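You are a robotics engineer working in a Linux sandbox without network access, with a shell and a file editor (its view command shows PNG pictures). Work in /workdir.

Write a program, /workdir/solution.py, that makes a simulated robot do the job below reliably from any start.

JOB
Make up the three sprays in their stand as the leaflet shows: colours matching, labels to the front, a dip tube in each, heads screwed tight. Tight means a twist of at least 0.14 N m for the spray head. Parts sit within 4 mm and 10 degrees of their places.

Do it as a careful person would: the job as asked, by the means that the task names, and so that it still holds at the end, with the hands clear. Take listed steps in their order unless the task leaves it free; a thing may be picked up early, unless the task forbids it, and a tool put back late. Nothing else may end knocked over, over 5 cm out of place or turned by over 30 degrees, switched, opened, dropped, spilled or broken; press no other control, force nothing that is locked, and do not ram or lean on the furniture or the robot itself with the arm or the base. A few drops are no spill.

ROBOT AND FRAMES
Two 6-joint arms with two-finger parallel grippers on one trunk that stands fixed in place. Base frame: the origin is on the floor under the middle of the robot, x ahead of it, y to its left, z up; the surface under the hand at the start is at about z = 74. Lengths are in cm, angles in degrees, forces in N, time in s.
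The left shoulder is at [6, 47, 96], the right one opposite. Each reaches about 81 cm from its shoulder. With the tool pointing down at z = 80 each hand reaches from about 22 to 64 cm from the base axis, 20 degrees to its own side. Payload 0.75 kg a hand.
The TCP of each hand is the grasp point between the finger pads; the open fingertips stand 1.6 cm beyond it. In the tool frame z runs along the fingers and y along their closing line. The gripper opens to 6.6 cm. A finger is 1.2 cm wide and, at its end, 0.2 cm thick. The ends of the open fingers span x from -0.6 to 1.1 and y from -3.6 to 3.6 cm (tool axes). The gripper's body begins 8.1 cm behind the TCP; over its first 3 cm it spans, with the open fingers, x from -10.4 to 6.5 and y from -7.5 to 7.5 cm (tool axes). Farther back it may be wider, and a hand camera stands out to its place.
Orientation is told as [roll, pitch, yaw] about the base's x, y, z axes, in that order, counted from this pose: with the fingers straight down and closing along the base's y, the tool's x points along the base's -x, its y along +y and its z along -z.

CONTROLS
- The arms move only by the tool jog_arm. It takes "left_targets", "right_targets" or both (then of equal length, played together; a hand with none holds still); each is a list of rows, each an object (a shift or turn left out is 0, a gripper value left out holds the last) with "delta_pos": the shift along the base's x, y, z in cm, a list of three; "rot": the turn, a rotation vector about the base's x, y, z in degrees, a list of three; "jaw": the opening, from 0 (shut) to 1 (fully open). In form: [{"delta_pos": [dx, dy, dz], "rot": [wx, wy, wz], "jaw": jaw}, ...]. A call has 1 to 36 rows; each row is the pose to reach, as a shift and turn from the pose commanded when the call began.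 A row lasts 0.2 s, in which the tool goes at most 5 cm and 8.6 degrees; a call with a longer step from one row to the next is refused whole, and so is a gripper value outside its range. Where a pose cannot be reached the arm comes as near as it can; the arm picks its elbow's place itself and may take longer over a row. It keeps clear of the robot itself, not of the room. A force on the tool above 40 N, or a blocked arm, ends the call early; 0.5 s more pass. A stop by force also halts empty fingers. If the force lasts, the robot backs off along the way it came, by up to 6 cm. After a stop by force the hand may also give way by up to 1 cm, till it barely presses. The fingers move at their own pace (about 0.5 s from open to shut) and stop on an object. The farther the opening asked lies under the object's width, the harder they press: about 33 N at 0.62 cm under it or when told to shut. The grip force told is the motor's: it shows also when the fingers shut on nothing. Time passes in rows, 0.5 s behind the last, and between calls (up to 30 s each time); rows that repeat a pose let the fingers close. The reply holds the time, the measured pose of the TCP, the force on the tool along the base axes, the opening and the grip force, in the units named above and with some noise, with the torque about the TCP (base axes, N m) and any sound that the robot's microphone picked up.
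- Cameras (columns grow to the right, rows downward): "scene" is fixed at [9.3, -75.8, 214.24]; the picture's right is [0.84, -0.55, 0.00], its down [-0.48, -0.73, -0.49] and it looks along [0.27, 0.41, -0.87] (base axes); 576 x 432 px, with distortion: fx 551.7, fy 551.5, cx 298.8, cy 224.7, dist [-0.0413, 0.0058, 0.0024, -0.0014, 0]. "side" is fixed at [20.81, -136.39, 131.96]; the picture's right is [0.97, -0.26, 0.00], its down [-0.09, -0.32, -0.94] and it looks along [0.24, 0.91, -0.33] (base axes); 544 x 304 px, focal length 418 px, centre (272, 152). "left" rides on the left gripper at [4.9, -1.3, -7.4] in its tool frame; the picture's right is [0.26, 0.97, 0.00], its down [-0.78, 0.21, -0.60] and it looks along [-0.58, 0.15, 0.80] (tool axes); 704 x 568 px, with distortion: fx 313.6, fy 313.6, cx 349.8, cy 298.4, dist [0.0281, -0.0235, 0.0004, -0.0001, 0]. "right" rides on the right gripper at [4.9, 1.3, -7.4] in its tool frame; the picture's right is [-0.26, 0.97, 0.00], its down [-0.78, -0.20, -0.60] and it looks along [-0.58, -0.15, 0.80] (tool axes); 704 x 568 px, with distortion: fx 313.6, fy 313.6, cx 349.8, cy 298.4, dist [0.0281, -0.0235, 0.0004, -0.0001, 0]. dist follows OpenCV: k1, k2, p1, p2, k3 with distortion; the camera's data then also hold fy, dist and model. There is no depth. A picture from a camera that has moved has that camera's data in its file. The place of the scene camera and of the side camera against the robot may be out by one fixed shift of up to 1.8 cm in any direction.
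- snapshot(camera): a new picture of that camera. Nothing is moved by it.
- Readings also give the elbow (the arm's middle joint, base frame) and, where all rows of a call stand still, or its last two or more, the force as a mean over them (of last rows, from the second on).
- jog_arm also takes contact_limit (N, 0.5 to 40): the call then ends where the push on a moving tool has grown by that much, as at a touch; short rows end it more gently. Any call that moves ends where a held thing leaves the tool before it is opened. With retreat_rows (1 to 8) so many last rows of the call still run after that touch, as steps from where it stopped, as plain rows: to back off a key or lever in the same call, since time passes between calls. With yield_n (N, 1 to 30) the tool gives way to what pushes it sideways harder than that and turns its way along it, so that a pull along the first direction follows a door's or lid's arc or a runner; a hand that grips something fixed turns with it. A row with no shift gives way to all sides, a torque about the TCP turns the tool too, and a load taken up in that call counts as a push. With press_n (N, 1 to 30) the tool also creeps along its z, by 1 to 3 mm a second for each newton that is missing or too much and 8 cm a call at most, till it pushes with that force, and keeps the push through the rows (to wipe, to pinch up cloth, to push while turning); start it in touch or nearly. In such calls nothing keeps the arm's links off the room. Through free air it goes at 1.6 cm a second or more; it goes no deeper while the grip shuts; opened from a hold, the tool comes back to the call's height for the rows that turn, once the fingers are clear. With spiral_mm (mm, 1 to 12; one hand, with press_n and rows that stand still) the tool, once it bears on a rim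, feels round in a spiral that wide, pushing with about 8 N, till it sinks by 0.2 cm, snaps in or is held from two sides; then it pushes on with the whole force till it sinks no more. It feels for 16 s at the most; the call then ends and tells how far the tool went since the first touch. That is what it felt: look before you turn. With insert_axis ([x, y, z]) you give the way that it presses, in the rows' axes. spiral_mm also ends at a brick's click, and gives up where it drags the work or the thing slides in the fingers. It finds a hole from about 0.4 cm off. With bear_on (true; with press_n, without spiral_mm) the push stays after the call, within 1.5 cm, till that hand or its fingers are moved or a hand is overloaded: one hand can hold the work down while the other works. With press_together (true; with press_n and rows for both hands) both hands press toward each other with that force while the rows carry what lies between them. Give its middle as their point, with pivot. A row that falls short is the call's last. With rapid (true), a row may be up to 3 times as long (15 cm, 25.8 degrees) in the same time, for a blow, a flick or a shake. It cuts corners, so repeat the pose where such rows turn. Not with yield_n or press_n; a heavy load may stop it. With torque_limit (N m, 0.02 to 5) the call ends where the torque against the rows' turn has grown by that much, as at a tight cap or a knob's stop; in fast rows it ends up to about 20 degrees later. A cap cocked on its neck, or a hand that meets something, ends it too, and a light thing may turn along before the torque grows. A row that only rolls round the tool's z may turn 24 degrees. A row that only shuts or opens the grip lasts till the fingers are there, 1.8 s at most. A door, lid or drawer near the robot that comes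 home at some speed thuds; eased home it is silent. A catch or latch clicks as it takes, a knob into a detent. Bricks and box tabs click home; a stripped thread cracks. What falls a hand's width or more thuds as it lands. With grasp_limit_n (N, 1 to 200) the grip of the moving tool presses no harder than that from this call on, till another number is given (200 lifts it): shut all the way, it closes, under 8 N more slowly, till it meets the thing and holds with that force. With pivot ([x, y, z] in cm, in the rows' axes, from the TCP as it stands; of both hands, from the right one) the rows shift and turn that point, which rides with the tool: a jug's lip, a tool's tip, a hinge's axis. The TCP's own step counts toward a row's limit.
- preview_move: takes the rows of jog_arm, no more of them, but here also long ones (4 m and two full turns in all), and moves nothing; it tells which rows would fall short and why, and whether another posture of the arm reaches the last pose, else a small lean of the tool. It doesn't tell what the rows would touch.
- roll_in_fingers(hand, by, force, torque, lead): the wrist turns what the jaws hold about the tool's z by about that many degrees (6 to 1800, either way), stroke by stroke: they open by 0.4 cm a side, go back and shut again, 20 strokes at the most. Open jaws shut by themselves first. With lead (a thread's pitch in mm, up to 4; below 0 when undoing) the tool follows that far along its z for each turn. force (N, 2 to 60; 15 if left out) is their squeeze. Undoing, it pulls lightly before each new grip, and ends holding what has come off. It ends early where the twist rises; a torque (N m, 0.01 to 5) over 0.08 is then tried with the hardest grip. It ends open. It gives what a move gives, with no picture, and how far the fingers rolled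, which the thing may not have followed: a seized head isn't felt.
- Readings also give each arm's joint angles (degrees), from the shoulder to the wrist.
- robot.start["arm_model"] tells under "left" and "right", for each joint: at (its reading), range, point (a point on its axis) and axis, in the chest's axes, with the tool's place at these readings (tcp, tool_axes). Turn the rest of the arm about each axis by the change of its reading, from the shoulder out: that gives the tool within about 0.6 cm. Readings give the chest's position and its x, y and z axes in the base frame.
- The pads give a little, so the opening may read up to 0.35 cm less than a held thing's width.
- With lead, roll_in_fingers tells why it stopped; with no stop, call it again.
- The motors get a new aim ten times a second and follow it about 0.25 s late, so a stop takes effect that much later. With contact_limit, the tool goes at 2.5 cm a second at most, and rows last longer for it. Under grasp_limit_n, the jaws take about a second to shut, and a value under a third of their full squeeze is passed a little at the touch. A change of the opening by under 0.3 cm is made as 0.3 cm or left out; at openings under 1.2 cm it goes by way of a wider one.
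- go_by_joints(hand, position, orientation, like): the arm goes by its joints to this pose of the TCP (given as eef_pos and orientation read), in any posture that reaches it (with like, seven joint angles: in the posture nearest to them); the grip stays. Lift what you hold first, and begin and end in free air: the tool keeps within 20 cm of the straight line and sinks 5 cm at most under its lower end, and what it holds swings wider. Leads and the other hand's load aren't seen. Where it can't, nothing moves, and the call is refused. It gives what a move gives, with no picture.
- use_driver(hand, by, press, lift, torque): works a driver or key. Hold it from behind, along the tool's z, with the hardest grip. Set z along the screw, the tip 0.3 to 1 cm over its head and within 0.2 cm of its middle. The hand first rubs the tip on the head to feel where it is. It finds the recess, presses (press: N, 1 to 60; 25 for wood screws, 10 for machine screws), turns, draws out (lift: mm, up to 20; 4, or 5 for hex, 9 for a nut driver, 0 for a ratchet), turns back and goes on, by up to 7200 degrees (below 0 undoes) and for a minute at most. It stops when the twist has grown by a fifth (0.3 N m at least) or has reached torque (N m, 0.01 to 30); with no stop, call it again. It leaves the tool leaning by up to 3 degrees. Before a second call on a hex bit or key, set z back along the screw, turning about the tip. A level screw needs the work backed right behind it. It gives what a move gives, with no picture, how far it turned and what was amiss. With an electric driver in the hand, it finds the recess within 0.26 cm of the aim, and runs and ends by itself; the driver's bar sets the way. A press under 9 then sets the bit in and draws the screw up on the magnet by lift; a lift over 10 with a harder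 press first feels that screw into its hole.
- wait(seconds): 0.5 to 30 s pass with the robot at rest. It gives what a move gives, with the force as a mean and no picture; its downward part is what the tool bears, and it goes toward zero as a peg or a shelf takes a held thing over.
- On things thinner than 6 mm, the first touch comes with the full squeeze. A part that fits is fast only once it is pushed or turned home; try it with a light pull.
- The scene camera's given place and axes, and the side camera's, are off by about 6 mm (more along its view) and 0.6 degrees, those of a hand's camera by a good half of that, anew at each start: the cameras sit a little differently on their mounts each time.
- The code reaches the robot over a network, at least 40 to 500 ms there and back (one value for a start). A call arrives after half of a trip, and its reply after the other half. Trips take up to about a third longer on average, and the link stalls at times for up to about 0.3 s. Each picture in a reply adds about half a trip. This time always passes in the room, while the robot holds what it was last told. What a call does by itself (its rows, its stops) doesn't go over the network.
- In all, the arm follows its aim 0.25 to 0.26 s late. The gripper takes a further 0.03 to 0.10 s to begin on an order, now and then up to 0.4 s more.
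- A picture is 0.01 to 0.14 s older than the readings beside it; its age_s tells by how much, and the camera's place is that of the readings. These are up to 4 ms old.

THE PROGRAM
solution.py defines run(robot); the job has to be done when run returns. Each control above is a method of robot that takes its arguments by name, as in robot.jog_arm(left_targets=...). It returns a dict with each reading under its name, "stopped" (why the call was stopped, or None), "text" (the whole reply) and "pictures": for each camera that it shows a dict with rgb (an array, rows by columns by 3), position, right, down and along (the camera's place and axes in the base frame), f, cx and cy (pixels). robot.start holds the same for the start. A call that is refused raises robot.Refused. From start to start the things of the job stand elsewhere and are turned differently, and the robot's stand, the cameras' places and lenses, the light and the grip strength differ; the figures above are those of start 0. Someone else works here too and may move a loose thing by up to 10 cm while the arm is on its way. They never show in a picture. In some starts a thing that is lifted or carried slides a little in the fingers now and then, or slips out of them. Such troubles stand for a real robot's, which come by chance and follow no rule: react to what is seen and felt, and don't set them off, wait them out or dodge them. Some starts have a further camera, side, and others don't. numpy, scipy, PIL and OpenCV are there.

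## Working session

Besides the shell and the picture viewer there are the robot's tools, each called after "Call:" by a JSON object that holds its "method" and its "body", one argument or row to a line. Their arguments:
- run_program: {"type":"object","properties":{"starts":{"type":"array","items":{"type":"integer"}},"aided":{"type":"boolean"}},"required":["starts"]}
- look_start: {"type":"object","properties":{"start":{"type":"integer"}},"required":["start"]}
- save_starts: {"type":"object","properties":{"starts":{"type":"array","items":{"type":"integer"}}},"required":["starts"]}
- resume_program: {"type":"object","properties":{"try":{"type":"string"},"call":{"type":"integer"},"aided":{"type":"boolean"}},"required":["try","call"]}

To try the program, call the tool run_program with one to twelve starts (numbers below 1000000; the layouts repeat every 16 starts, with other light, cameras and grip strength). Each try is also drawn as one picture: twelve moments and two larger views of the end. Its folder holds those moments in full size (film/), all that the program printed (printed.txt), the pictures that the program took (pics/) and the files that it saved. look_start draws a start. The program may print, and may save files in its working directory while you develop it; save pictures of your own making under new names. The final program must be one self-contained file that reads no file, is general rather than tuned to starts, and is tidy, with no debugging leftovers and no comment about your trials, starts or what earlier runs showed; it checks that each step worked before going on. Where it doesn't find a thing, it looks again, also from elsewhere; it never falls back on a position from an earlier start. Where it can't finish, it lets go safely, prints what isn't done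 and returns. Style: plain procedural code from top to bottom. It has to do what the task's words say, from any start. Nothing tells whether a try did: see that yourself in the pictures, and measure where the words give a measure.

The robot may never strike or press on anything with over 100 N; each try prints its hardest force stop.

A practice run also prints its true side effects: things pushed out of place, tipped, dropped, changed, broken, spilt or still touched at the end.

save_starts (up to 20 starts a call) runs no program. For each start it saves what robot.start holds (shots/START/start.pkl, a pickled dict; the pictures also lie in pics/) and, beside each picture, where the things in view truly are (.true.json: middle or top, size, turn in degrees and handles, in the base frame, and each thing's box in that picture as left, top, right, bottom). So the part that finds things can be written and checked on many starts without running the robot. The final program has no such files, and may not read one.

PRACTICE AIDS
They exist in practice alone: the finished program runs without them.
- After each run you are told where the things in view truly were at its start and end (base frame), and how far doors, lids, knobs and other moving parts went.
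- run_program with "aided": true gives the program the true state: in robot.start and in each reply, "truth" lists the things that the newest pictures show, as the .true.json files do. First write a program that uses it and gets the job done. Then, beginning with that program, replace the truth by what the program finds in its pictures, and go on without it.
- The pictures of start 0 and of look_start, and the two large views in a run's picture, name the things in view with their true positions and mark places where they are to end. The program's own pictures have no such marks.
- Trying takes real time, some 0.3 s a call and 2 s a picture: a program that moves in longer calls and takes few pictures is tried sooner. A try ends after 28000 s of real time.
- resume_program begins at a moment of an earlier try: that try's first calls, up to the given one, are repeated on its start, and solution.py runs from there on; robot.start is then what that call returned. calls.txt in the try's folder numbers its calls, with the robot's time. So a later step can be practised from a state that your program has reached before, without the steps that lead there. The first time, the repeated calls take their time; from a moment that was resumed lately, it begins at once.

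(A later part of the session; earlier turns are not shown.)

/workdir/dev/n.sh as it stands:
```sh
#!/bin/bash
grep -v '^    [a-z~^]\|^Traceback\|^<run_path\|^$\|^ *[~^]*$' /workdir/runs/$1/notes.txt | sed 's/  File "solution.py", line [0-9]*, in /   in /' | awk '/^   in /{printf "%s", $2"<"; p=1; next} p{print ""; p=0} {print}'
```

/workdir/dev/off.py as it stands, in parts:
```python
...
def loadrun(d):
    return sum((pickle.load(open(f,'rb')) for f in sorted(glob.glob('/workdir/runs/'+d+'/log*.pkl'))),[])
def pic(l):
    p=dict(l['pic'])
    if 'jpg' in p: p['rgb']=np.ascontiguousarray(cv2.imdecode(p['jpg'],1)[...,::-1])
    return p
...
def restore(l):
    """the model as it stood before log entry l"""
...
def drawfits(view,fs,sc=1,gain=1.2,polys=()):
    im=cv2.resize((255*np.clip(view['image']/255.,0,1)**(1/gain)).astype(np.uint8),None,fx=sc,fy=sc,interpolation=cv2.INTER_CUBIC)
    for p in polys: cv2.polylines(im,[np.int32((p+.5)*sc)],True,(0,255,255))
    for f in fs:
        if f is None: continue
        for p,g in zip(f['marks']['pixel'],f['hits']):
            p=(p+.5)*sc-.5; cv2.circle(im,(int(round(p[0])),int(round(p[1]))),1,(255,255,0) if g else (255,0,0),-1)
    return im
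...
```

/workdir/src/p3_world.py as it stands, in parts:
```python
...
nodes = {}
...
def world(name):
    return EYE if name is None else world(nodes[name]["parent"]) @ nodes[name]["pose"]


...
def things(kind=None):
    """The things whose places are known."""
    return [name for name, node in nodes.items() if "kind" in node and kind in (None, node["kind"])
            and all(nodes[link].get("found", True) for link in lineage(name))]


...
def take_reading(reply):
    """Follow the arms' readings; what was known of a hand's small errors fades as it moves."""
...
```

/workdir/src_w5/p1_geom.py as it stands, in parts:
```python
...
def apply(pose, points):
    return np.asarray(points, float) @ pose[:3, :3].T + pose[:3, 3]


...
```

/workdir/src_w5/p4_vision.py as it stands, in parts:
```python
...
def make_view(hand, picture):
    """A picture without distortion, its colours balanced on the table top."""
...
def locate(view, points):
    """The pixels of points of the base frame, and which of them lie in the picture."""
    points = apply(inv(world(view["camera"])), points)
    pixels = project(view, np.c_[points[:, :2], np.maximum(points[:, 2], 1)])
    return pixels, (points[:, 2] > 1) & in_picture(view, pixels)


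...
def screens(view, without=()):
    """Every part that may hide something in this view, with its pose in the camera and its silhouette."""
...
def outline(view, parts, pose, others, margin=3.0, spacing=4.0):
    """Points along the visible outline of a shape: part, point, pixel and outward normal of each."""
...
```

```bash
cd /workdir; cat src/p4_vision.py; cat dev/v.py dev/off.py dev/c.py
```

```text
# ---------------------------------------------------------------- fitting shapes to pictures

TABLE_COLOUR = np.array([207.0, 200.0, 175.0])


def make_view(hand, picture):
    """A picture without distortion, its colours balanced on the table top."""
    lens = np.array([[picture["f"], 0, picture["cx"]], [0, picture.get("fy", picture["f"]), picture["cy"]], [0, 0, 1]])
    rgb = picture["rgb"]
    maps = cv2.initUndistortRectifyMap(lens, np.array(picture.get("dist", [0.0] * 5)), None, lens, rgb.shape[1::-1], cv2.CV_32FC1)
    rgb = cv2.remap(rgb, *maps, cv2.INTER_CUBIC, borderMode=cv2.BORDER_REPLICATE)
    view = {"hand": hand, "camera": hand + " camera", "lens": lens, "reading": state["reading"], "image": rgb}
    pixels, seen = locate(view, box(np.arange(24, 60, 1.5), np.arange(-50, 42, 1.5), [TABLE]))
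    colours = sample(cv2.blur(rgb, (3, 3)), pixels[seen]) + 1.0
    colours = colours[colours[:, 1] > 90]
    tints, node = np.log(colours / colours[:, 1:2] / TABLE_COLOUR * 200), nodes[view["camera"]]
    if "tints" not in node:
        node["tints"] = tints[colours[:, 1] >= np.median(colours[:, 1])]
    beige = norm(tints - np.median(node["tints"], 0), axis=1) < 0.05
    node["tints"] = np.vstack([node["tints"], tints[beige & (colours.max(1) < 245)]])[-5000:]
    level = np.percentile(colours[beige, 1], 65) if beige.sum() > 15 else 200
    image = rgb * np.float32(200 / level / np.exp(np.median(node["tints"], 0)))
    view["image"] = cv2.GaussianBlur(np.where(rgb > 250, image.max(-1, keepdims=True), image), (0, 0), 0.7)
    return view


def project(view, points):
    return points[:, :2] / points[:, 2:] * np.diag(view["lens"])[:2] + view["lens"][:2, 2]


def in_picture(view, pixels, border=5):
    return ((pixels > border) & (pixels < np.array(view["image"].shape[1::-1]) - 1 - border)).all(1)


def locate(view, points):
    """The pixels of points of the base frame, and which of them lie in the picture."""
    points = apply(inv(world(view["camera"])), points)
    pixels = project(view, np.c_[points[:, :2], np.maximum(points[:, 2], 1)])
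    return pixels, (points[:, 2] > 1) & in_picture(view, pixels)


def sample(image, pixels):
    return np.stack([ndimage.map_coordinates(image[..., k], [pixels[..., 1], pixels[..., 0]], order=1, mode="nearest")
                     for k in range(3)], -1)


def likeness(paint, colours):
    """How much each colour looks like the paint, from 0 to 1."""
    red, green, blue = np.moveaxis(colours, -1, 0) / (colours.max(-1) + 12)
    cool = blue - red
    if paint == "green":
        return ramp(green - np.maximum(red, 1.03 * blue), 0.06, 0.2)
    if paint == "blue":
        return ramp(cool + 0.1 * ramp(colours[..., 2], 130, 170), 0.33, 0.5) * ramp(blue - green, 0.03, 0.12)
    if paint == "pink":
        return ramp(red - green, 0.12, 0.25) * ramp(blue - green, -0.02, 0.05)
    if paint == "grey":
        return ramp(cool, -0.07, 0.02) * ramp(cool, 0.5, 0.35) * ramp(abs(2 * green - red - blue), 0.3, 0.18) * ramp(colours[..., 0], 190, 160)
    if paint == "table":
        return ramp(cool, -0.06, -0.1) * ramp(cool, -0.27, -0.22) * ramp(abs(green - red + 0.03), 0.08, 0.05) * ramp(colours[..., 1], 70, 100)
    if paint == "table or wood":
        return ramp(cool, -0.06, -0.1) * ramp(green - blue, 0, 0.05) * ramp(red - green, -0.05, 0) * ramp(colours[..., 0], 60, 90)
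    if paint == "white":
        return ramp(cool, -0.13, -0.08) * ramp(cool, 0.13, 0.07) * ramp(abs(green - red), 0.12, 0.07) * ramp(colours[..., 1], 70, 110)
    return ramp(colours.max(-1), 105, 75) * ramp(np.ptp(colours, axis=-1), 30, 15)


def strength(paint, colours):
    """A measure that falls where the paint ends."""
    if paint == "white":
        return -400 * np.ptp(colours, axis=-1) / (colours.max(-1) + 12) - 80 * ramp(colours.max(-1), 110, 50)
    return colours @ {"green": (-0.5, 1, -0.5), "blue": (-1, 0, 1), "pink": (0.5, -1, 0.5), "grey": (-1, 0, 0), "black": (0, -1, 0)}[paint]


def silhouette(view, piece, pose):
    """The corners of a part's outline in the picture: their numbers and their pixels."""
    points = apply(pose, piece["points"])
    ahead = np.flatnonzero(points[:, 2] > 0.8)
    if len(ahead) < 3:
        return None
    pixels = project(view, points[ahead])
    order = cv2.convexHull(pixels.astype(np.float32), returnPoints=False)[:, 0]
    return (ahead[order], pixels[order]) if len(order) > 2 else None


def depth_inside(polygon, pixels):
    sides = np.roll(polygon, -1, 0) - polygon
    normals = np.c_[sides[:, 1], -sides[:, 0]] / (norm(sides, axis=1)[:, None] + 1e-9)
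    return -(pixels @ normals.T - (normals * polygon).sum(1)).max(1)


def entry_depth(piece, pose, rays):
    normals = piece["planes"][:, :3] @ pose[:3, :3].T
    slopes = rays @ normals.T
    return np.where(slopes < -1e-9, (normals @ pose[:3, 3] - piece["planes"][:, 3]) / np.minimum(slopes, -1e-9), -np.inf).max(1)


def screens(view, without=()):
    """Every part that may hide something in this view, with its pose in the camera and its silhouette."""
    to_camera = inv(world(view["camera"]))
    shapes = [(nodes[name]["parts"], name) for name in things() if name not in without]
    shapes += [(finger_shape(finger_gap(hand)), hand) for hand in HANDS if hand not in without]
    placed = [(piece, to_camera @ world(name)) for parts, name in shapes for piece in parts]
    placed += [(PALM, to_camera @ world(OTHER[view["hand"]])), (DECK, to_camera)]
    return [(piece, pose, shape[1]) for piece, pose in placed if (shape := silhouette(view, piece, pose))]


def outline(view, parts, pose, others, margin=3.0, spacing=4.0):
    """Points along the visible outline of a shape: part, point, pixel and outward normal of each."""
    shapes = [silhouette(view, piece, pose) for piece in parts]
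    rows = [np.zeros((0, 8))]
    for k, (piece, shape) in enumerate(zip(parts, shapes)):
        if shape and piece["paint"]:
            corners, pixels = piece["points"][shape[0]], shape[1]
            sides = np.roll(pixels, -1, 0) - pixels
            lengths = norm(sides, axis=1) + 1e-9
            ends = np.cumsum(lengths)
            along = np.arange(spacing / 2, min(ends[-1], 20000), spacing)
            first = np.searchsorted(ends, along)
            second = (first + 1) % len(pixels)
            share = (1 - (ends[first] - along) / lengths[first])[:, None]
            depths = apply(pose, corners)[:, 2:]
            deep_share = share * depths[first] / (share * depths[first] + (1 - share) * depths[second])
            rows.append(np.c_[np.full(len(along), k), corners[first] + deep_share * (corners[second] - corners[first]),
                              pixels[first] + share * sides[first], (sides[:, ::-1] * (1, -1) / lengths[:, None])[first]])
    rows = np.vstack(rows)
    rows = rows[in_picture(view, rows[:, 4:6])]
    owner, points, pixels, normals = rows[:, 0].astype(int), rows[:, 1:4], rows[:, 4:6], rows[:, 6:]
    paints = np.array([str(piece["paint"]) for piece in parts])[owner]
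    in_camera = apply(pose, points)
    # A bottle's wall doesn't show its paint where the label is, nor where it is seen at a grazing angle.
    on_label = (abs(points - (0, 0, 6)) < (2.5, 9, 2.9)).all(1)
    grazed = (points[:, 2] < 8.5) & (abs(in_camera @ pose[:3, 2]) > 0.97 * norm(in_camera, axis=1))
    shown = ~(np.array([piece.get("labelled", False) for piece in parts])[owner] & (on_label | grazed))
    covers = [(piece, pose, shape[1], k, 1.5, 0) for k, (piece, shape) in enumerate(zip(parts, shapes)) if shape]
    for piece, place, polygon, k, step, slack in covers + [(*other, -1, 0, margin) for other in others]:
        near = shown & (owner != k) & ((pixels > polygon.min(0) - 20) & (pixels < polygon.max(0) + 20)).all(1)
        if near.any():
            near[near] = depth_inside(polygon, (pixels + step * normals)[near]) > -slack
            behind = entry_depth(piece, place, in_camera[near] / in_camera[near, 2:]) > in_camera[near, 2] - 0.05
            shown[near] = behind & (paints[near] != piece["paint"])
    in_camera = in_camera[shown]
    pull = np.c_[normals[shown], -(normals[shown] * in_camera[:, :2]).sum(1) / in_camera[:, 2]]
    pull = (pull * view["lens"][0, 0] / in_camera[:, 2:]) @ pose[:3, :3]
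    return {"part": owner[shown], "paint": paints[shown], "pixel": pixels[shown], "normal": normals[shown],
            "slope": np.c_[np.cross(points[shown], pull) * np.pi / 180, pull]}


def find_edges(view, marks, reach):
    """For each outline point, how far along its normal the paint ends, and how clearly."""
    steps = np.arange(-reach - 4, reach + 5.0)
    colours = sample(view["image"], marks["pixel"][:, None] + steps[:, None] * marks["normal"][:, None])
    offsets, weights = np.zeros((2, len(colours)))
    inner = np.arange(4, len(steps) - 4)
    for paint in set(marks["paint"]):
        chosen = marks["paint"] == paint
        like, level = likeness(paint, colours[chosen]), strength(paint, colours[chosen])
        if paint == "white":
            like = np.interp(level, (-85, -58, -28), (0, 0.4, 1.8))
        change = sum(like[:, inner - k] - like[:, inner + k] for k in (2, 3, 4)) / 3
        before, fall, after = (level[:, inner + k - 1] - level[:, inner + k + 1] for k in (-1, 0, 1))
        score = ramp(change, 0.2, 0.6) * ramp(fall, 3, 20) * (fall >= np.maximum(before, after))
        best = np.arange(len(score)), (score * (1 - 0.4 * (steps[inner] / reach) ** 2) * (1 + 0.002 * fall)).argmax(1)
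        fine = 0.5 * (after - before)[best] / np.maximum((2 * fall - before - after)[best], 1e-6)
        offsets[chosen], weights[chosen] = steps[inner][best[1]] + np.clip(fine, -1, 1), score[best]
    return offsets, weights


def fit(view, parts, expected, prior, others, reach=36):
    """Fit a shape's outline to the picture; expected is its pose in the camera, prior the covariance of that."""
    pose = expected
    slopes = outline(view, parts, pose, others)["slope"]
    if len(slopes) < 12:
        return None
    reach = min(reach, 5 + 2.5 * np.sqrt(np.percentile(((slopes @ prior) * slopes).sum(1), 80)))
    stiffness = inv(prior)
    for reach in [r for r in (36, 26, 18, 13, 9, 6) if r <= reach + 2] + [4, 3, 3]:
        marks = outline(view, parts, pose, others, 3 + reach / 3)
        offsets, weights = find_edges(view, marks, reach)
        slopes, step, scale = marks["slope"], np.zeros(6), max(0.8, reach / 3)
        pull = stiffness @ difference(expected, pose)
        for width, power in ((2, 1), (1, 1), (1, 2), (1, 2), (1, 2)):
            trust = weights / (1 + ((offsets - slopes @ step) / (scale * width)) ** 2) ** power / (2 * scale) ** 2
            information = slopes.T @ (slopes * trust[:, None]) + stiffness
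            step = np.linalg.solve(information, slopes.T @ (trust * offsets) - pull)
        pose = pose @ nudge(step)
    good = (weights > 0.2) & (abs(offsets - slopes @ step) < 1.5)
    step, missed = difference(expected, pose), np.where(marks["paint"] == "white", 0.5, 1)[~good].sum()
    return {"pose": pose, "step": step, "cov": inv(information), "count": len(good), "good": good.sum(), "missed": missed,
            "share": good.sum() / max(good.sum() + missed, 1), "surprise": math.sqrt(step @ stiffness @ step), "marks": marks, "hits": good}


"""python3 dev/v.py run idx[:name] ...  -> m.png with fits"""
exec(open('/workdir/dev/off.py').read())
def redo(L,i):
    l=L[i]; restore(l); v=make_view(l['cam'],pic(l)); return v,{n:follow_up(v,n) for k in KINDS for n in things(k)}
if sys.argv[0].endswith('v.py'):
    ims=[]; L=None
    for a in sys.argv[1:]:
        if 'start' in a: L=loadrun(a); continue
        i,*n=a.split(':'); v,F=redo(L,int(i))
        print(i,L[int(i)]['tag'],{k:(f['count'],round(f['share'],2),round(f['surprise'],1)) for k,f in F.items() if f})
        if n:
            n=[k for k in F if ''.join(w[0] for w in k.split())==n[0] or k[-1]==n[0]][0]; ims.append(cropfit(v,F[n],2,640,560,list(F.values())))
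        else: ims.append(drawfits(v,F.values())[4:564,32:672][::-1,::-1])
    while len(ims)%2 and len(ims)>1: ims.append(ims[0]*0)
    cv2.imwrite('/workdir/m.png',(np.vstack([np.hstack(ims[k:k+2]) for k in range(0,len(ims),2)]))[...,::-1])
"""offline loading of the solution's parts"""
import sys,glob,pickle,os
sys.path.insert(0,'/workdir/dev')
from lm import mont
for f in sorted(glob.glob('/workdir/src/p*.py'))+['/workdir/dev/aid.py']: exec(compile(open(f).read(),f,'exec'),globals())
class Fake:
    n=0
    class Refused(Exception): pass
    def __init__(s,start): s.start=start
def loadrun(d):
    return sum((pickle.load(open(f,'rb')) for f in sorted(glob.glob('/workdir/runs/'+d+'/log*.pkl'))),[])
def pic(l):
    p=dict(l['pic'])
    if 'jpg' in p: p['rgb']=np.ascontiguousarray(cv2.imdecode(p['jpg'],1)[...,::-1])
    return p
def beginlog(L):
    st=dict(L[0]['read']); st['pictures']={}
    base=L[0]['read']
    for h in HANDS:
        l=[l for l in L if l['cam']==h][0]; p=dict(l['pic'])
        Q=lambda r: np.array(r[h+'_joint angles'])[[0,1,3,4,5,6]]
        C=forward(h,Q(base))@inv(forward(h,Q(l['read'])))@camera_pose(p)
        p.update(position=C[:3,3],right=C[:3,0],down=C[:3,1],along=C[:3,2]); st['pictures'][h]=p
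    begin(Fake(st))
_SH={}
def restore(l):
    """the model as it stood before log entry l"""
    M=l['model']; nodes.clear(); nodes.update({n:dict(d) for n,d in M['nodes'].items()}); state.update(M.get('more',{}))
    state.update(robot=Fake(None),cov=M['cov'].copy(),slack=dict(M['slack']),chance=np.random.default_rng(0),truth=l.get('truth'))
    if 'read' in l: state['reading']=l['read']
    for n,d in nodes.items():
        if 'kind' in d:
            k=d['kind'],d['colour']
            for q,v in dict(tries=0,turned=0.,way=1,tight=False,undone=False).items(): d.setdefault(q,v)
            if k not in _SH: p=shape_of(*k); _SH[k]=p,shape_balls(p),shape_skin(p,d['paint'])
            d['parts'],d['balls'],d['skin']=_SH[k]
def drawfits(view,fs,sc=1,gain=1.2,polys=()):
    im=cv2.resize((255*np.clip(view['image']/255.,0,1)**(1/gain)).astype(np.uint8),None,fx=sc,fy=sc,interpolation=cv2.INTER_CUBIC)
    for p in polys: cv2.polylines(im,[np.int32((p+.5)*sc)],True,(0,255,255))
    for f in fs:
        if f is None: continue
        for p,g in zip(f['marks']['pixel'],f['hits']):
            p=(p+.5)*sc-.5; cv2.circle(im,(int(round(p[0])),int(round(p[1]))),1,(255,255,0) if g else (255,0,0),-1)
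    return im
def cropfit(view,f,sc=2,w=400,h=400,fs=None):
    S=f['marks']['pixel']; c=((S.max(0)+S.min(0))/2).astype(int); im=np.pad(drawfits(view,fs or [f],sc),((h,h),(w,w),(0,0)))
    return im[sc*c[1]+h//2:sc*c[1]+h*3//2,sc*c[0]+w//2:sc*c[0]+w*3//2][::-1,::-1]
def addall():
    add_thing('stand','stand')
    for k,c in enumerate(COLOURS): add_thing(c+' bottle','bottle',c); add_thing(c+' head','head',c); add_thing('dip tube %d'%(k+1),'tube')
import pickle,sys
import numpy as np
C=pickle.load(open('/workdir/runs/%s/calls.pkl'%sys.argv[1],'rb')); h=sys.argv[2]
for c in C[int(sys.argv[3])-1:int(sys.argv[4])]:
    a={k[:9]:((v[0],{q:np.round(w,2).tolist() for q,w in v[1].items()}) if k.endswith('targets') else v) for k,v in c[2].items()}
    if c[1]!='snapshot': print(c[0],str(a).replace("'",""),*[c[3].get(h+'_'+k) for k in('eef_pos','orientation','ft_force','finger_gap','joint angles')])
```

```bash
cd /workdir; python3 dev/v.py 021_start63 65 66 69 70
```

```text
65 aim<lower<place {'stand': (73, np.float64(0.68), 0.6), 'blue bottle': (54, np.float64(0.96), 0.5), 'green bottle': (79, np.float64(0.99), 0.8), 'pink bottle': (20, np.float64(1.0), 0.9), 'dip tube 3': (191, np.float64(0.43), 1.2)}
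66 aim<lower<place {'stand': (189, np.float64(0.52), 0.6), 'blue bottle': (25, np.float64(1.0), 0.2), 'green bottle': (11, np.float64(0.91), 0.1), 'dip tube 3': (91, np.float64(0.86), 0.5)}
69 aim<lower<place {'stand': (73, np.float64(0.71), 0.3), 'blue bottle': (51, np.float64(0.9), 0.2), 'green bottle': (79, np.float64(0.97), 0.5), 'pink bottle': (20, np.float64(1.0), 0.4), 'dip tube 3': (177, np.float64(0.34), 2.2)}
70 aim<lower<place {'stand': (189, np.float64(0.49), 0.8), 'blue bottle': (27, np.float64(1.0), 0.2), 'green bottle': (15, np.float64(1.0), 0.1), 'dip tube 3': (91, np.float64(0.86), 0.2)}
```

View /workdir/m.png

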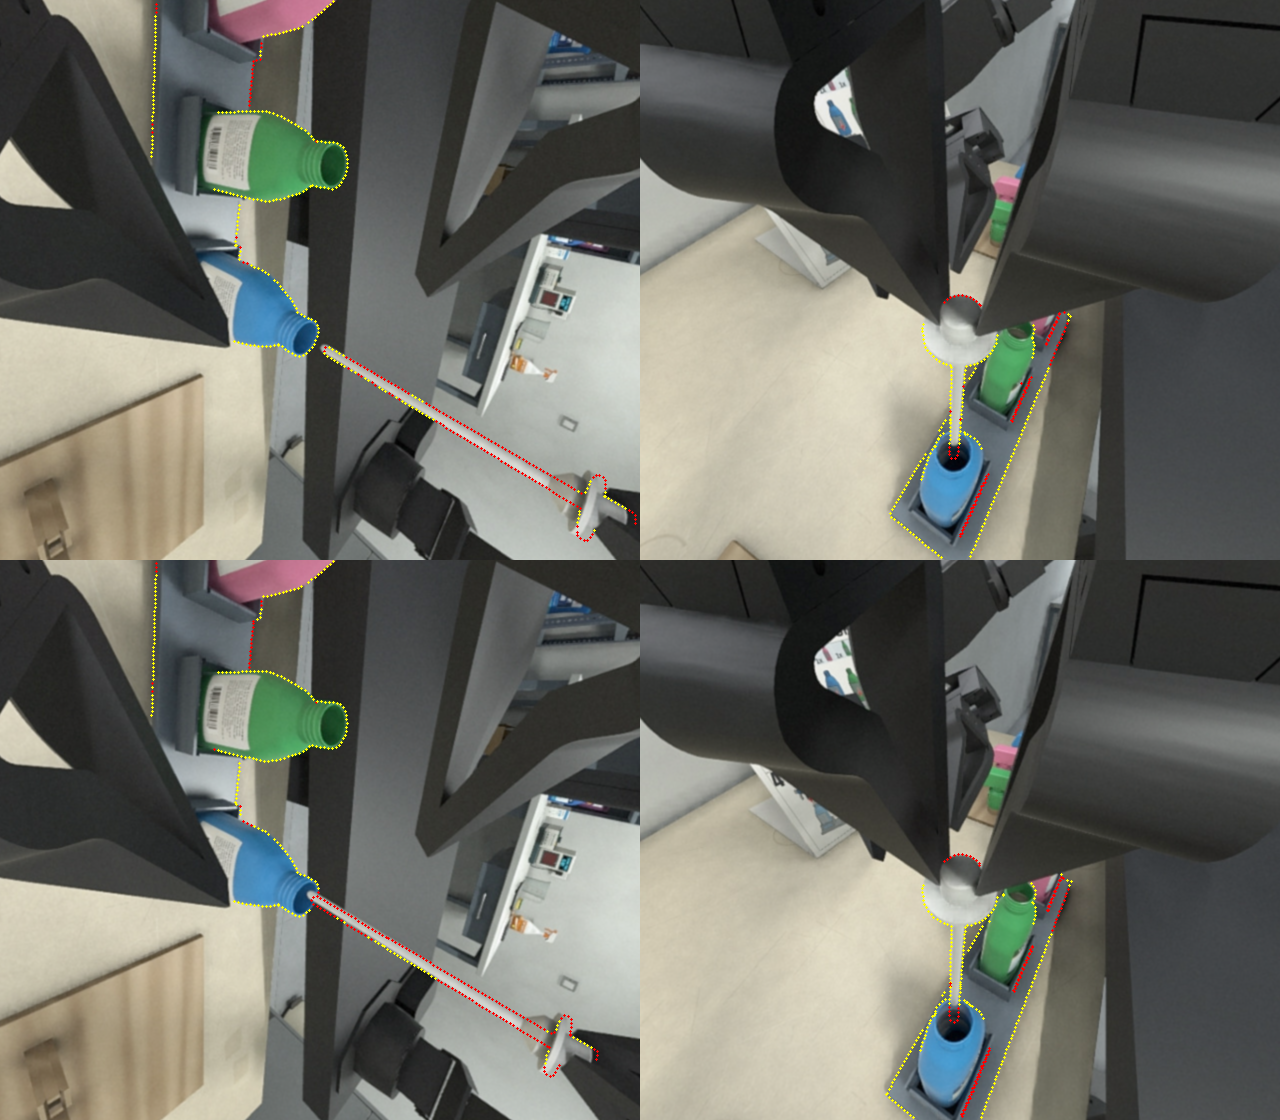

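```bash
cd /workdir; python3 dev/c.py 021_start63 left 225 266 | cut -c1-330; dev/n.sh 021_start63 | grep -n "" | sed -n 140,215p | cut -c1-200
```

```text
225 {left_targ: (11, {delta_pos: [-15.44, -14.97, 7.04], rot: [1.7, 1.58, -8.81]})} [30.66, 0.1, 106.71] [0.1, -9.7, -85.0] [-8.0, 15.7, -7.5] 1.07 [60.8, 32.2, 0.0, 42.1, 3.9, 96.9, -23.5]
226 {seconds: 0.5} [30.6, 0.09, 106.62] [0.0, -9.6, -84.9] [-7.6, 15.0, -7.0] 1.07 [60.9, 32.3, 0.0, 42.0, 3.9, 96.9, -23.3]
228 {right_tar: (17, {delta_pos: [10.58, 37.86, -9.19], rot: [27.15, 86.83, -84.04]})} [30.59, 0.09, 106.62] [0.0, -9.6, -84.9] [-6.7, 14.8, -6.7] 1.07 [60.9, 32.3, 0.0, 42.0, 3.9, 96.9, -23.3]
229 {seconds: 0.5} [30.59, 0.09, 106.62] [0.0, -9.6, -84.9] [-7.5, 14.7, -6.3] 1.07 [60.9, 32.3, 0.0, 42.0, 3.9, 96.9, -23.3]
231 {seconds: 0.5} [30.59, 0.09, 106.62] [0.0, -9.6, -84.9] [-7.4, 13.8, -6.6] 1.07 [60.9, 32.3, 0.0, 42.0, 3.9, 96.9, -23.3]
233 {left_targ: (2, {delta_pos: [-0.07, 0.53, 2.27], rot: [-4.44, -1.64, -0.1]})} [30.77, 0.07, 106.93] [0.6, -12.4, -84.9] [10.5, -20.7, 8.9] 1.07 [60.5, 29.5, 0.0, 46.4, 4.5, 92.5, -23.8]
234 {seconds: 0.5} [30.77, 0.07, 106.92] [0.6, -12.4, -84.9] [10.7, -21.2, 9.2] 1.07 [60.5, 29.5, 0.0, 46.5, 4.5, 92.5, -23.8]
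236 {seconds: 0.5} [30.77, 0.07, 106.92] [0.6, -12.4, -84.9] [9.9, -20.6, 9.8] 1.07 [60.5, 29.5, 0.0, 46.5, 4.5, 92.5, -23.8]
238 {left_targ: (1, {delta_pos: [-0.37, -0.18, -1.29], rot: [0.61, -0.33, -0.71]})} [30.58, 0.09, 105.7] [0.9, -12.2, -85.7] [11.9, -19.7, 7.8] 1.07 [60.7, 28.5, 0.0, 50.5, 4.3, 89.6, -24.5]
239 {seconds: 0.5} [30.56, 0.09, 105.67] [0.9, -12.2, -85.7] [11.0, -19.3, 7.5] 1.07 [60.8, 28.4, 0.0, 50.8, 4.2, 89.4, -24.5]
241 {seconds: 0.5} [30.56, 0.09, 105.67] [0.9, -12.2, -85.7] [11.7, -20.0, 8.1] 1.07 [60.8, 28.4, 0.0, 50.8, 4.2, 89.4, -24.5]
243 {left_targ: (2, {delta_pos: [0.29, -0.01, -1.91], rot: [-0.1, 0.59, 0.29]})} [30.52, 0.15, 104.87] [0.9, -13.3, -85.7] [9.0, -16.4, 11.0] 1.07 [60.6, 26.9, 0.0, 55.0, 4.8, 85.7, -24.9]
244 {left_targ: (2, {delta_pos: [0.14, -0.25, 1.06], rot: [0.77, 0.53, 0.32]})} [30.53, 0.14, 106.5] [0.6, -13.2, -85.3] [-9.2, 17.3, -9.3] 1.07 [60.5, 27.9, 0.0, 50.1, 5.0, 89.8, -24.3]
245 {seconds: 0.5} [30.53, 0.14, 106.51] [0.5, -13.2, -85.3] [-10.3, 17.2, -8.9] 1.07 [60.5, 27.9, 0.0, 50.1, 5.0, 89.9, -24.3]
247 {seconds: 0.5} [30.53, 0.14, 106.51] [0.5, -13.2, -85.3] [-10.2, 16.7, -8.9] 1.07 [60.5, 27.9, 0.0, 50.1, 5.0, 89.9, -24.3]
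249 {left_targ: (1, {delta_pos: [-0.09, -0.2, -1.35], rot: [1.37, -0.09, -1.01]})} [30.61, 0.06, 105.8] [0.8, -12.3, -86.0] [0.4, 0.3, 3.0] 1.07 [60.7, 28.7, 0.0, 50.1, 4.5, 89.8, -24.9]
250 {seconds: 0.5} [30.6, 0.03, 105.63] [0.9, -12.0, -86.1] [-2.2, 3.9, 1.0] 1.07 [60.8, 28.8, 0.0, 50.1, 4.2, 89.8, -24.9]
252 {seconds: 0.5} [30.6, 0.03, 105.63] [0.9, -12.0, -86.1] [-0.5, 3.8, 0.4] 1.07 [60.8, 28.8, 0.0, 50.1, 4.2, 89.8, -24.9]
254 {left_targ: (3, {delta_pos: [0.02, 0.43, 0.18], rot: [-2.26, -0.45, 1.23]})} [30.53, 0.02, 104.8] [1.2, -13.5, -85.4] [8.3, -15.8, 11.3] 1.07 [60.7, 26.8, 0.0, 55.3, 4.5, 85.2, -24.5]
255 {left_targ: (2, {delta_pos: [0.17, -0.28, 1.06], rot: [0.5, 0.31, 0.19]})} [30.52, 0.1, 106.48] [1.1, -13.7, -85.2] [-10.1, 16.6, -9.0] 1.07 [60.6, 27.2, 0.0, 51.4, 4.6, 88.4, -24.1]
256 {seconds: 0.5} [30.53, 0.1, 106.48] [1.1, -13.7, -85.2] [-9.5, 16.6, -8.9] 1.07 [60.6, 27.2, 0.0, 51.3, 4.6, 88.5, -24.1]
258 {seconds: 0.5} [30.53, 0.1, 106.48] [1.1, -13.7, -85.2] [-10.8, 16.2, -9.2] 1.07 [60.6, 27.2, 0.0, 51.3, 4.6, 88.5, -24.1]
260 {left_targ: (1, {delta_pos: [-0.16, -0.18, -0.99], rot: [1.49, 0.3, -1.38]})} [30.58, -0.04, 105.58] [0.8, -12.3, -85.8] [-8.9, 16.4, -6.9] 1.07 [60.7, 28.7, 0.0, 50.4, 4.4, 89.4, -24.6]
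261 {seconds: 0.5} [30.63, -0.04, 105.51] [0.8, -12.2, -85.9] [-9.6, 17.3, -8.2] 1.07 [60.7, 28.8, 0.0, 50.4, 4.4, 89.5, -24.7]
263 {seconds: 0.5} [30.63, -0.04, 105.51] [0.8, -12.2, -85.9] [-9.1, 17.2, -8.8] 1.07 [60.7, 28.8, 0.0, 50.4, 4.4, 89.5, -24.7]
265 {left_targ: (3, {delta_pos: [-0.01, 0.51, -0.06], rot: [-2.09, -0.67, 0.36]})} [30.57, 0.03, 104.75] [0.7, -13.2, -85.8] [9.1, -15.4, 10.7] 1.07 [60.5, 27.3, 0.0, 54.5, 5.0, 86.0, -25.1]
266 {left_targ: (2, {delta_pos: [0.15, -0.33, 1.06], rot: [1.03, 0.77, 0.22]})} [30.6, 0.15, 106.43] [0.5, -13.0, -85.5] [-9.9, 17.2, -8.8] 1.07 [60.4, 28.2, 0.0, 49.8, 5.0, 90.1, -24.6]
140:   #129 c428 l lower<place: s(184 0.51 0.7) bb(25 1.00 0.6) gb(12 1.00 0.6) gh(20 1.00 0.2) ph(11 1.00 0.1) dt3(89 0.79 0.3)
141:   #130 c431 r aim<lower<place: s(73 0.66 0.7) bb(54 0.94 0.6) gb(77 0.99 0.5) pb(22 1.00 0.1) dt3(185 0.33 1.3)
142:   #131 c433 l aim<lower<place: s(186 0.52 0.6) bb(25 1.00 0.3) gb(12 1.00 0.2) dt3(89 0.82 0.1)
143:   #132 c436 r aim<lower<place: s(73 0.70 0.3) bb(51 0.90 0.1) gb(77 1.00 0.3) pb(22 1.00 0.0) dt3(178 0.47 2.7)
144:   #133 c438 l aim<lower<place: s(154 0.64 1.6) bb(27 1.00 0.6) gb(12 0.92 0.2) dt3(89 0.81 0.0)
145:c439 t633 RETRY dip tube 3 12.85203367455722 1.11
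146:   #134 c442 r aim<lower<place: s(73 0.68 0.2) bb(54 0.94 0.1) gb(77 1.00 0.3) pb(22 1.00 0.1) dt3(190 0.39 1.5)
147:   #135 c444 l aim<lower<place: s(187 0.49 0.3) bb(26 1.00 0.2) gb(17 1.00 0.2) dt3(90 0.82 0.2)
148:   #136 c447 r aim<lower<place: s(73 0.70 0.2) bb(51 0.88 0.1) gb(77 1.00 0.3) pb(22 1.00 0.0) dt3(172 0.17 0.7)
149:   #137 c449 l aim<lower<place: s(183 0.51 1.4) bb(25 1.00 0.9) dt3(91 0.82 0.1)
150:c450 t644 RETRY dip tube 3 12.97364292791643 1.11
151:   #138 c453 r aim<lower<place: s(73 0.70 0.2) bb(54 0.96 0.2) gb(77 1.00 0.2) pb(22 1.00 0.1) dt3(193 0.44 1.6)
152:   #139 c455 l aim<lower<place: s(156 0.63 0.2) bb(28 1.00 0.1) gb(22 1.00 0.2) dt3(88 0.83 0.4)
153:   #140 c458 r aim<lower<place: s(73 0.68 0.2) bb(54 0.96 0.1) gb(77 1.00 0.2) pb(22 1.00 0.1) dt3(189 0.12 0.6)
154:   #141 c460 l aim<lower<place: s(152 0.66 0.8) bb(25 1.00 0.3) gb(12 0.92 0.3) dt3(88 0.83 0.2)
155:   #142 c463 r aim<lower<place: s(73 0.64 0.2) bb(51 0.90 0.2) gb(77 1.00 0.2) pb(22 1.00 0.1) dt3(174 0.20 0.5)
156:   #143 c465 l aim<lower<place: s(182 0.53 1.1) bb(24 0.96 0.5) dt3(88 0.83 0.1)
157:c466 t658 RETRY dip tube 3 12.988231816458693 1.11
158:c467 t659 TROUBLE the dip tube 3 did not go into its seat
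159:work<next_step<carry<place<lower<
160:c494 t702 carry dip tube 3 left tube to blue bottle [0. 0.] cost 7.0 tilt -8
161:   #152 c498 l lower<place: s(209 0.55 0.6) bb(22 1.00 0.3) gb(29 1.00 0.5) dt3(88 0.89 0.4)
162:   #153 c501 r aim<lower<place: s(75 0.65 0.7) bb(54 0.94 0.7) gb(78 1.00 0.7) pb(19 1.00 0.1) dt3(189 0.36 0.8)
163:   #154 c503 l aim<lower<place: s(208 0.52 1.3) bb(23 1.00 0.6) gb(29 1.00 1.0) dt3(84 0.92 0.6)
164:   #155 c508 r aim<lower<place: s(74 0.69 0.3) bb(51 0.94 0.7) gb(78 0.99 0.4) pb(19 1.00 0.1) dt3(176 0.39 1.3)
165:   #156 c510 l aim<lower<place: s(211 0.54 0.6) bb(23 1.00 0.5) gb(29 1.00 0.2) dt3(82 0.91 0.3)
166:   #157 c515 r lower<place: s(74 0.66 0.5) bb(43 0.91 0.3) gb(78 0.99 0.6) pb(19 1.00 0.6) dt3(15 0.93 0.1)
167:   #158 c517 l lower<place: s(207 0.87 0.8) bb(46 0.89 0.7) dt3(38 0.96 0.4)
168:c517 t736 lowered dip tube 3 [ 0.54 -0.55  0.33  0.19  0.18  0.03]
169:        true [31.2, 0.6, 83.5] y85.0 t2 z[76.2, 90.7] | est-true [-0.85  0.02 -0.14] y-170.6 t0.4
170:   #159 c522 l place: s(175 0.86 0.7) bb(30 0.77 0.6) gb(32 1.00 0.2) pb(20 1.00 0.5) bh(29 0.97 0.6) gh(58 0.98 0.1) ph(27 0.88 0.1) dt3(44 0.98 0.8)
171:c522 t742 placed dip tube 3 [ 0.01 -0.22  0.26 -0.09  0.05  0.01]
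172:        true [31.0, 1.1, 83.4] y113.0 t0 z[76.2, 90.6] | est-true [-0.73 -0.24 -0.06] y161.3 t0.3
173:c522 t742 carry dip tube 3 right tube to pink bottle [0. 0.] cost 1.1 tilt -15
174:   #160 c526 r aim<grasp<pick: s(123 0.62 1.2) bb(45 0.71 1.9) dt1(44 0.78 0.2) dt2(39 0.66 0.2) dt3(42 0.95 0.6)
175:   #161 c530 r aim<grasp<pick: s(137 0.83 0.7) bb(63 0.78 0.8) dt1(51 0.64 0.4) dt2(46 0.65 0.3) dt3(52 0.99 0.9)
176:c531 t761 gap 1.93 [-0.42  0.28  0.36  0.2  -0.08  0.3 ]
177:c531 t761 TROUBLE the fingers did not close on the dip tube 3
178:work<next_step<carry<pick<grasp<
179:c532 t761 SOUND heard: crack
180:c560 t805 carry dip tube 3 right tube to pink bottle [0. 0.] cost 1.1 tilt -15
181:   #170 c563 r aim<grasp<pick: s(119 0.99 0.4) bb(47 0.85 1.1) gb(49 0.94 0.5) dt1(44 0.84 0.4) dt3(43 0.82 0.5)
182:   #171 c568 r aim<grasp<pick: s(140 0.98 0.3) bb(66 0.83 0.7) gb(38 1.00 0.4) dt1(54 0.76 0.2) dt3(50 0.80 0.7)
183:   #172 c572 r pick: s(68 0.97 0.6) bb(32 0.97 0.6) dt1(25 0.81 0.1) dt2(12 1.00 0.2) dt3(93 0.93 0.9)
184:   #173 c575 r lower<place: s(176 0.95 0.6) bb(39 0.97 0.7) gb(33 1.00 0.3) pb(35 1.00 0.4) bh(33 1.00 0.4) gh(65 0.95 0.5) ph(74 0.96 0.4) dt1(11 1.00 0.1) dt2(16 0.97 0.0) dt3(94 0.82 0.4)
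185:   #174 c579 l aim<lower<place: s(46 0.98 0.7) bb(27 1.00 1.3) gb(47 1.00 0.4) pb(82 0.87 0.5) bh(32 1.00 1.0) gh(59 0.96 0.3) ph(52 0.95 0.2) dt3(66 0.48 0.4)
186:   #175 c581 r aim<lower<place: s(174 0.75 0.3) bb(38 1.00 0.4) gb(33 1.00 0.2) pb(35 1.00 0.1) bh(33 1.00 0.2) gh(65 0.95 0.2) ph(74 0.96 0.2) dt1(11 1.00 0.0) dt2(17 0.97 0.2) dt3(92 0.85 0.5)
187:   #176 c584 l aim<lower<place: s(45 0.84 0.1) bb(27 1.00 0.4) gb(46 0.98 0.1) pb(80 0.86 0.3) bh(31 1.00 0.3) gh(60 0.94 0.2) ph(52 0.97 0.1) dt3(74 0.56 0.9)
188:   #177 c586 r aim<lower<place: s(189 0.76 0.7) bb(38 1.00 0.4) gb(35 0.97 0.3) pb(40 0.95 0.2) bh(34 1.00 0.1) gh(66 0.94 0.3) ph(75 0.98 0.2) dt3(93 0.82 0.3)
189:   #178 c591 l lower<place: s(44 0.84 0.8) bb(26 1.00 0.3) gb(46 0.98 0.5) pb(68 0.82 0.7) bh(31 0.84 0.4) gh(58 0.97 0.7) ph(52 0.95 0.6)
190:   #179 c593 r lower<place: s(273 0.70 0.6) gb(36 0.94 0.4) pb(81 0.78 0.6) gh(98 0.95 0.6) ph(31 0.97 0.3)
191:c593 t856 lowered dip tube 3 [ 0.16  0.16  0.28 -0.22  0.18 -0.22]
192:        true [26.6, -20.8, 83.3] y91.0 t0 z[76.1, 90.5] | est-true [-0.52 -0.17 -0.2 ] y166.5 t0.2
193:   #180 c598 r place: s(260 0.58 0.9) gb(19 1.00 0.2) pb(64 0.78 0.5) gh(81 0.96 0.1) ph(60 0.99 0.3) dt3(40 0.77 0.4)
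194:c598 t862 placed dip tube 3 [-0.08 -0.09  0.19 -0.07  0.06 -0.01]
195:        true [26.6, -20.9, 83.4] y90.0 t0 z[76.2, 90.6] | est-true [-0.64 -0.16 -0.09] y167.4 t0.3
196:c598 t862 carry dip tube 1 left tube to blue bottle [0. 0.] cost 6.7 tilt -8
197:   #181 c603 l aim<grasp<pick: s(60 0.68 0.9) dt1(66 0.94 0.5) dt2(86 0.98 0.3)
198:   #182 c608 l aim<grasp<pick: s(23 0.48 0.4) dt1(86 0.90 0.4) dt2(130 0.91 1.1)
199:   #183 c613 l aim<grasp<pick: s(24 0.42 0.3) dt1(87 0.89 0.6) dt2(133 0.90 0.6)
200:   #184 c617 l pick: s(62 0.71 0.3) dt1(87 0.71 0.3) dt2(68 0.98 0.7)
201:   #185 c620 l lower<place: s(211 0.64 0.7) bb(24 1.00 0.4) gb(31 1.00 0.1) pb(23 0.91 0.1) dt1(86 1.00 0.6) dt3(16 0.97 0.4)
202:   #186 c623 r aim<lower<place: s(76 0.71 0.7) bb(56 0.91 0.4) gb(78 1.00 0.9) pb(19 1.00 0.2) dt1(197 0.37 1.0)
203:   #187 c625 l aim<lower<place: s(209 0.60 0.2) bb(24 1.00 0.3) gb(31 1.00 0.0) pb(24 0.92 0.1) dt1(86 1.00 0.2) dt3(15 0.93 0.3)
204:   #188 c628 r aim<lower<place: s(75 0.73 0.3) bb(52 0.92 0.2) gb(78 1.00 0.6) pb(19 1.00 0.2) dt1(179 0.42 1.2)
205:   #189 c630 l aim<lower<place: s(218 0.60 1.0) bb(23 1.00 0.4) gb(32 0.97 0.4) pb(21 0.95 0.4) dt1(86 0.99 0.1)
206:   #190 c635 r lower<place: s(76 0.70 0.2) bb(47 0.77 0.6) gb(78 1.00 0.5) pb(19 1.00 0.1) dt1(12 0.86 0.1)
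207:   #191 c637 l lower<place: s(253 0.89 0.7) bb(55 0.85 0.6) dt1(14 1.00 0.5)
208:c637 t918 lowered dip tube 1 [ 0.32 -0.33  0.    0.03  0.24 -0.14]
209:        true [31.0, 1.1, 83.3] y75.0 t0 z[76.1, 90.5] | est-true [-0.59 -0.24 -0.09] y-176.6 t0.4
210:   #192 c642 l place: s(214 0.94 0.3) bb(42 0.93 0.3) gh(24 0.92 0.6) dt1(46 0.97 0.5)
211:c642 t924 placed dip tube 1 [-0.04 -0.07 -0.01 -0.05  0.07  0.01]
212:        true [31.0, 1.1, 83.4] y75.0 t0 z[76.2, 90.6] | est-true [-0.71 -0.17 -0.03] y-176.7 t0.3
213:c642 t924 carry dip tube 1 right tube to green bottle [0. 0.] cost 2.0 tilt -15
214:   #193 c646 r aim<grasp<pick: s(125 0.97 0.8) bb(43 0.79 0.4) gb(31 1.00 0.2) dt1(42 0.96 0.4) dt2(43 0.54 0.3)
215:   #194 c651 r aim<grasp<pick: s(144 0.94 0.5) bb(61 0.80 0.3) dt1(52 0.95 0.5) dt2(50 0.41 0.2)
```

```bash
cd /workdir; cat > dev/z.py <<'E'
"""python3 dev/z.py run idx:name:z ... zoomed raw crop round a point of a thing's axis, with the prior outline"""
exec(open('/workdir/dev/off.py').read())
ims=[]
for a in sys.argv[1:]:
    if 'start' in a: L=loadrun(a); continue
    i,n,z=a.split(':'); l=L[int(i)]; restore(l); v=make_view(l['cam'],pic(l))
    n=[k for k in things() if ''.join(w[0] for w in k.split())==n or k[-1]==n][0]
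    restore(L[int(i)+1]); take_reading(l['read'])
    p=locate(v,apply(world(n),[(0,0,float(z))]))[0][0].astype(int)
    m=outline(v,nodes[n]['parts'],inv(world(v['camera']))@world(n),screens(v,[n])); m={'marks':m,'hits':np.zeros(len(m['pixel']),bool)}
    sc=5; im=np.pad(drawfits(v,[m],sc),((200,200),(200,200),(0,0)))
    ims.append(im[sc*p[1]:sc*p[1]+400,sc*p[0]:sc*p[0]+400][::-1,::-1])
while len(ims)%3: ims.append(ims[0]*0)
cv2.imwrite('/workdir/m.png',(np.vstack([np.hstack(ims[k:k+3]) for k in range(0,len(ims),3)]))[...,::-1])
E
python3 dev/z.py 021_start63 69:3:0 70:3:0 73:3:0 74:3:0 161:3:14 171:3:14
for s in 68 69; do dev/n.sh 021_start$s | grep -B8 -A3 "did not close" | cut -c1-200; done
```

```text
        true [36.3, -5.1, 83.7] y45.0 t2 z[76.4, 90.9] | est-true [ 1.19 -0.27 -0.09] y153.9 t1.0
   #120 c457 l place: s(68 0.88 1.2) bb(37 0.95 0.5) gb(54 0.91 0.4) bh(25 0.91 0.3) gh(46 1.00 0.6) ph(38 0.89 0.4) dt1(34 0.67 0.7) dt3(21 0.80 0.1)
c457 t672 placed dip tube 1 [ 0.11  0.16 -0.07  0.04  0.02  0.01]
        true [36.0, -5.2, 83.4] y44.0 t0 z[76.2, 90.6] | est-true [ 1.18 -0.04 -0.06] y155.0 t0.1
c457 t672 carry dip tube 2 left tube to pink bottle [0. 0.] cost 0.3 tilt -8
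   #121 c461 l aim<grasp<pick: s(49 0.84 0.3) gb(14 1.00 0.1) pb(55 0.84 0.5) dt1(13 0.56 0.2) dt2(62 0.84 0.9)
   #122 c464 l aim<grasp<pick: s(54 0.83 0.3) gb(16 0.94 0.1) pb(67 0.84 0.4) dt1(12 0.29 0.1) dt2(90 0.81 0.6)
c465 t686 gap 2.07 [-0.04 -0.09  1.21 -0.05  0.04  0.42]
c465 t686 TROUBLE the fingers did not close on the dip tube 2
work<next_step<carry<pick<grasp<
c493 t722 carry dip tube 2 left tube to pink bottle [0. 0.] cost 0.3 tilt 8
   #131 c497 l aim<grasp<pick: dt2(48 0.98 0.4)
   #95 c339 l place: s(197 0.71 0.5) bb(44 0.86 0.1) gb(47 0.98 0.1) pb(36 1.00 0.3) bh(31 0.88 0.4) gh(47 0.92 0.2) ph(28 0.96 0.2) dt2(43 0.88 0.3)
c339 t479 placed dip tube 2 [-0.01 -0.    0.61  0.02  0.01  0.01]
        true [34.9, 0.5, 83.4] y70.0 t0 z[76.2, 90.6] | est-true [-0.54 -0.13 -0.05] y-156.5 t0.1
c339 t479 carry dip tube 2 right tube to pink bottle [0. 0.] cost 1.1 tilt -15
   #96 c343 r aim<grasp<pick: s(118 0.99 0.7) bb(48 0.81 0.6) gb(52 0.98 0.3) dt2(43 0.94 0.4) dt3(45 0.83 1.3)
   #97 c347 r aim<grasp<pick: s(141 0.94 0.8) bb(66 0.82 0.7) gb(41 1.00 0.2) dt1(41 0.29 0.2) dt2(50 0.96 0.3) dt3(51 0.71 0.5)
c348 t492 SOUND heard: crack
c348 t494 gap 1.85 [-0.26  0.33 -0.5   0.07  0.02  0.24]
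c348 t494 TROUBLE the fingers did not close on the dip tube 2
work<next_step<carry<pick<grasp<
c377 t536 carry dip tube 2 right tube to pink bottle [0. 0.] cost 1.2 tilt -15
   #106 c380 r aim<grasp<pick: s(113 0.98 1.2) bb(62 0.82 0.3) gb(83 0.98 0.9) dt2(42 0.80 0.6)
```

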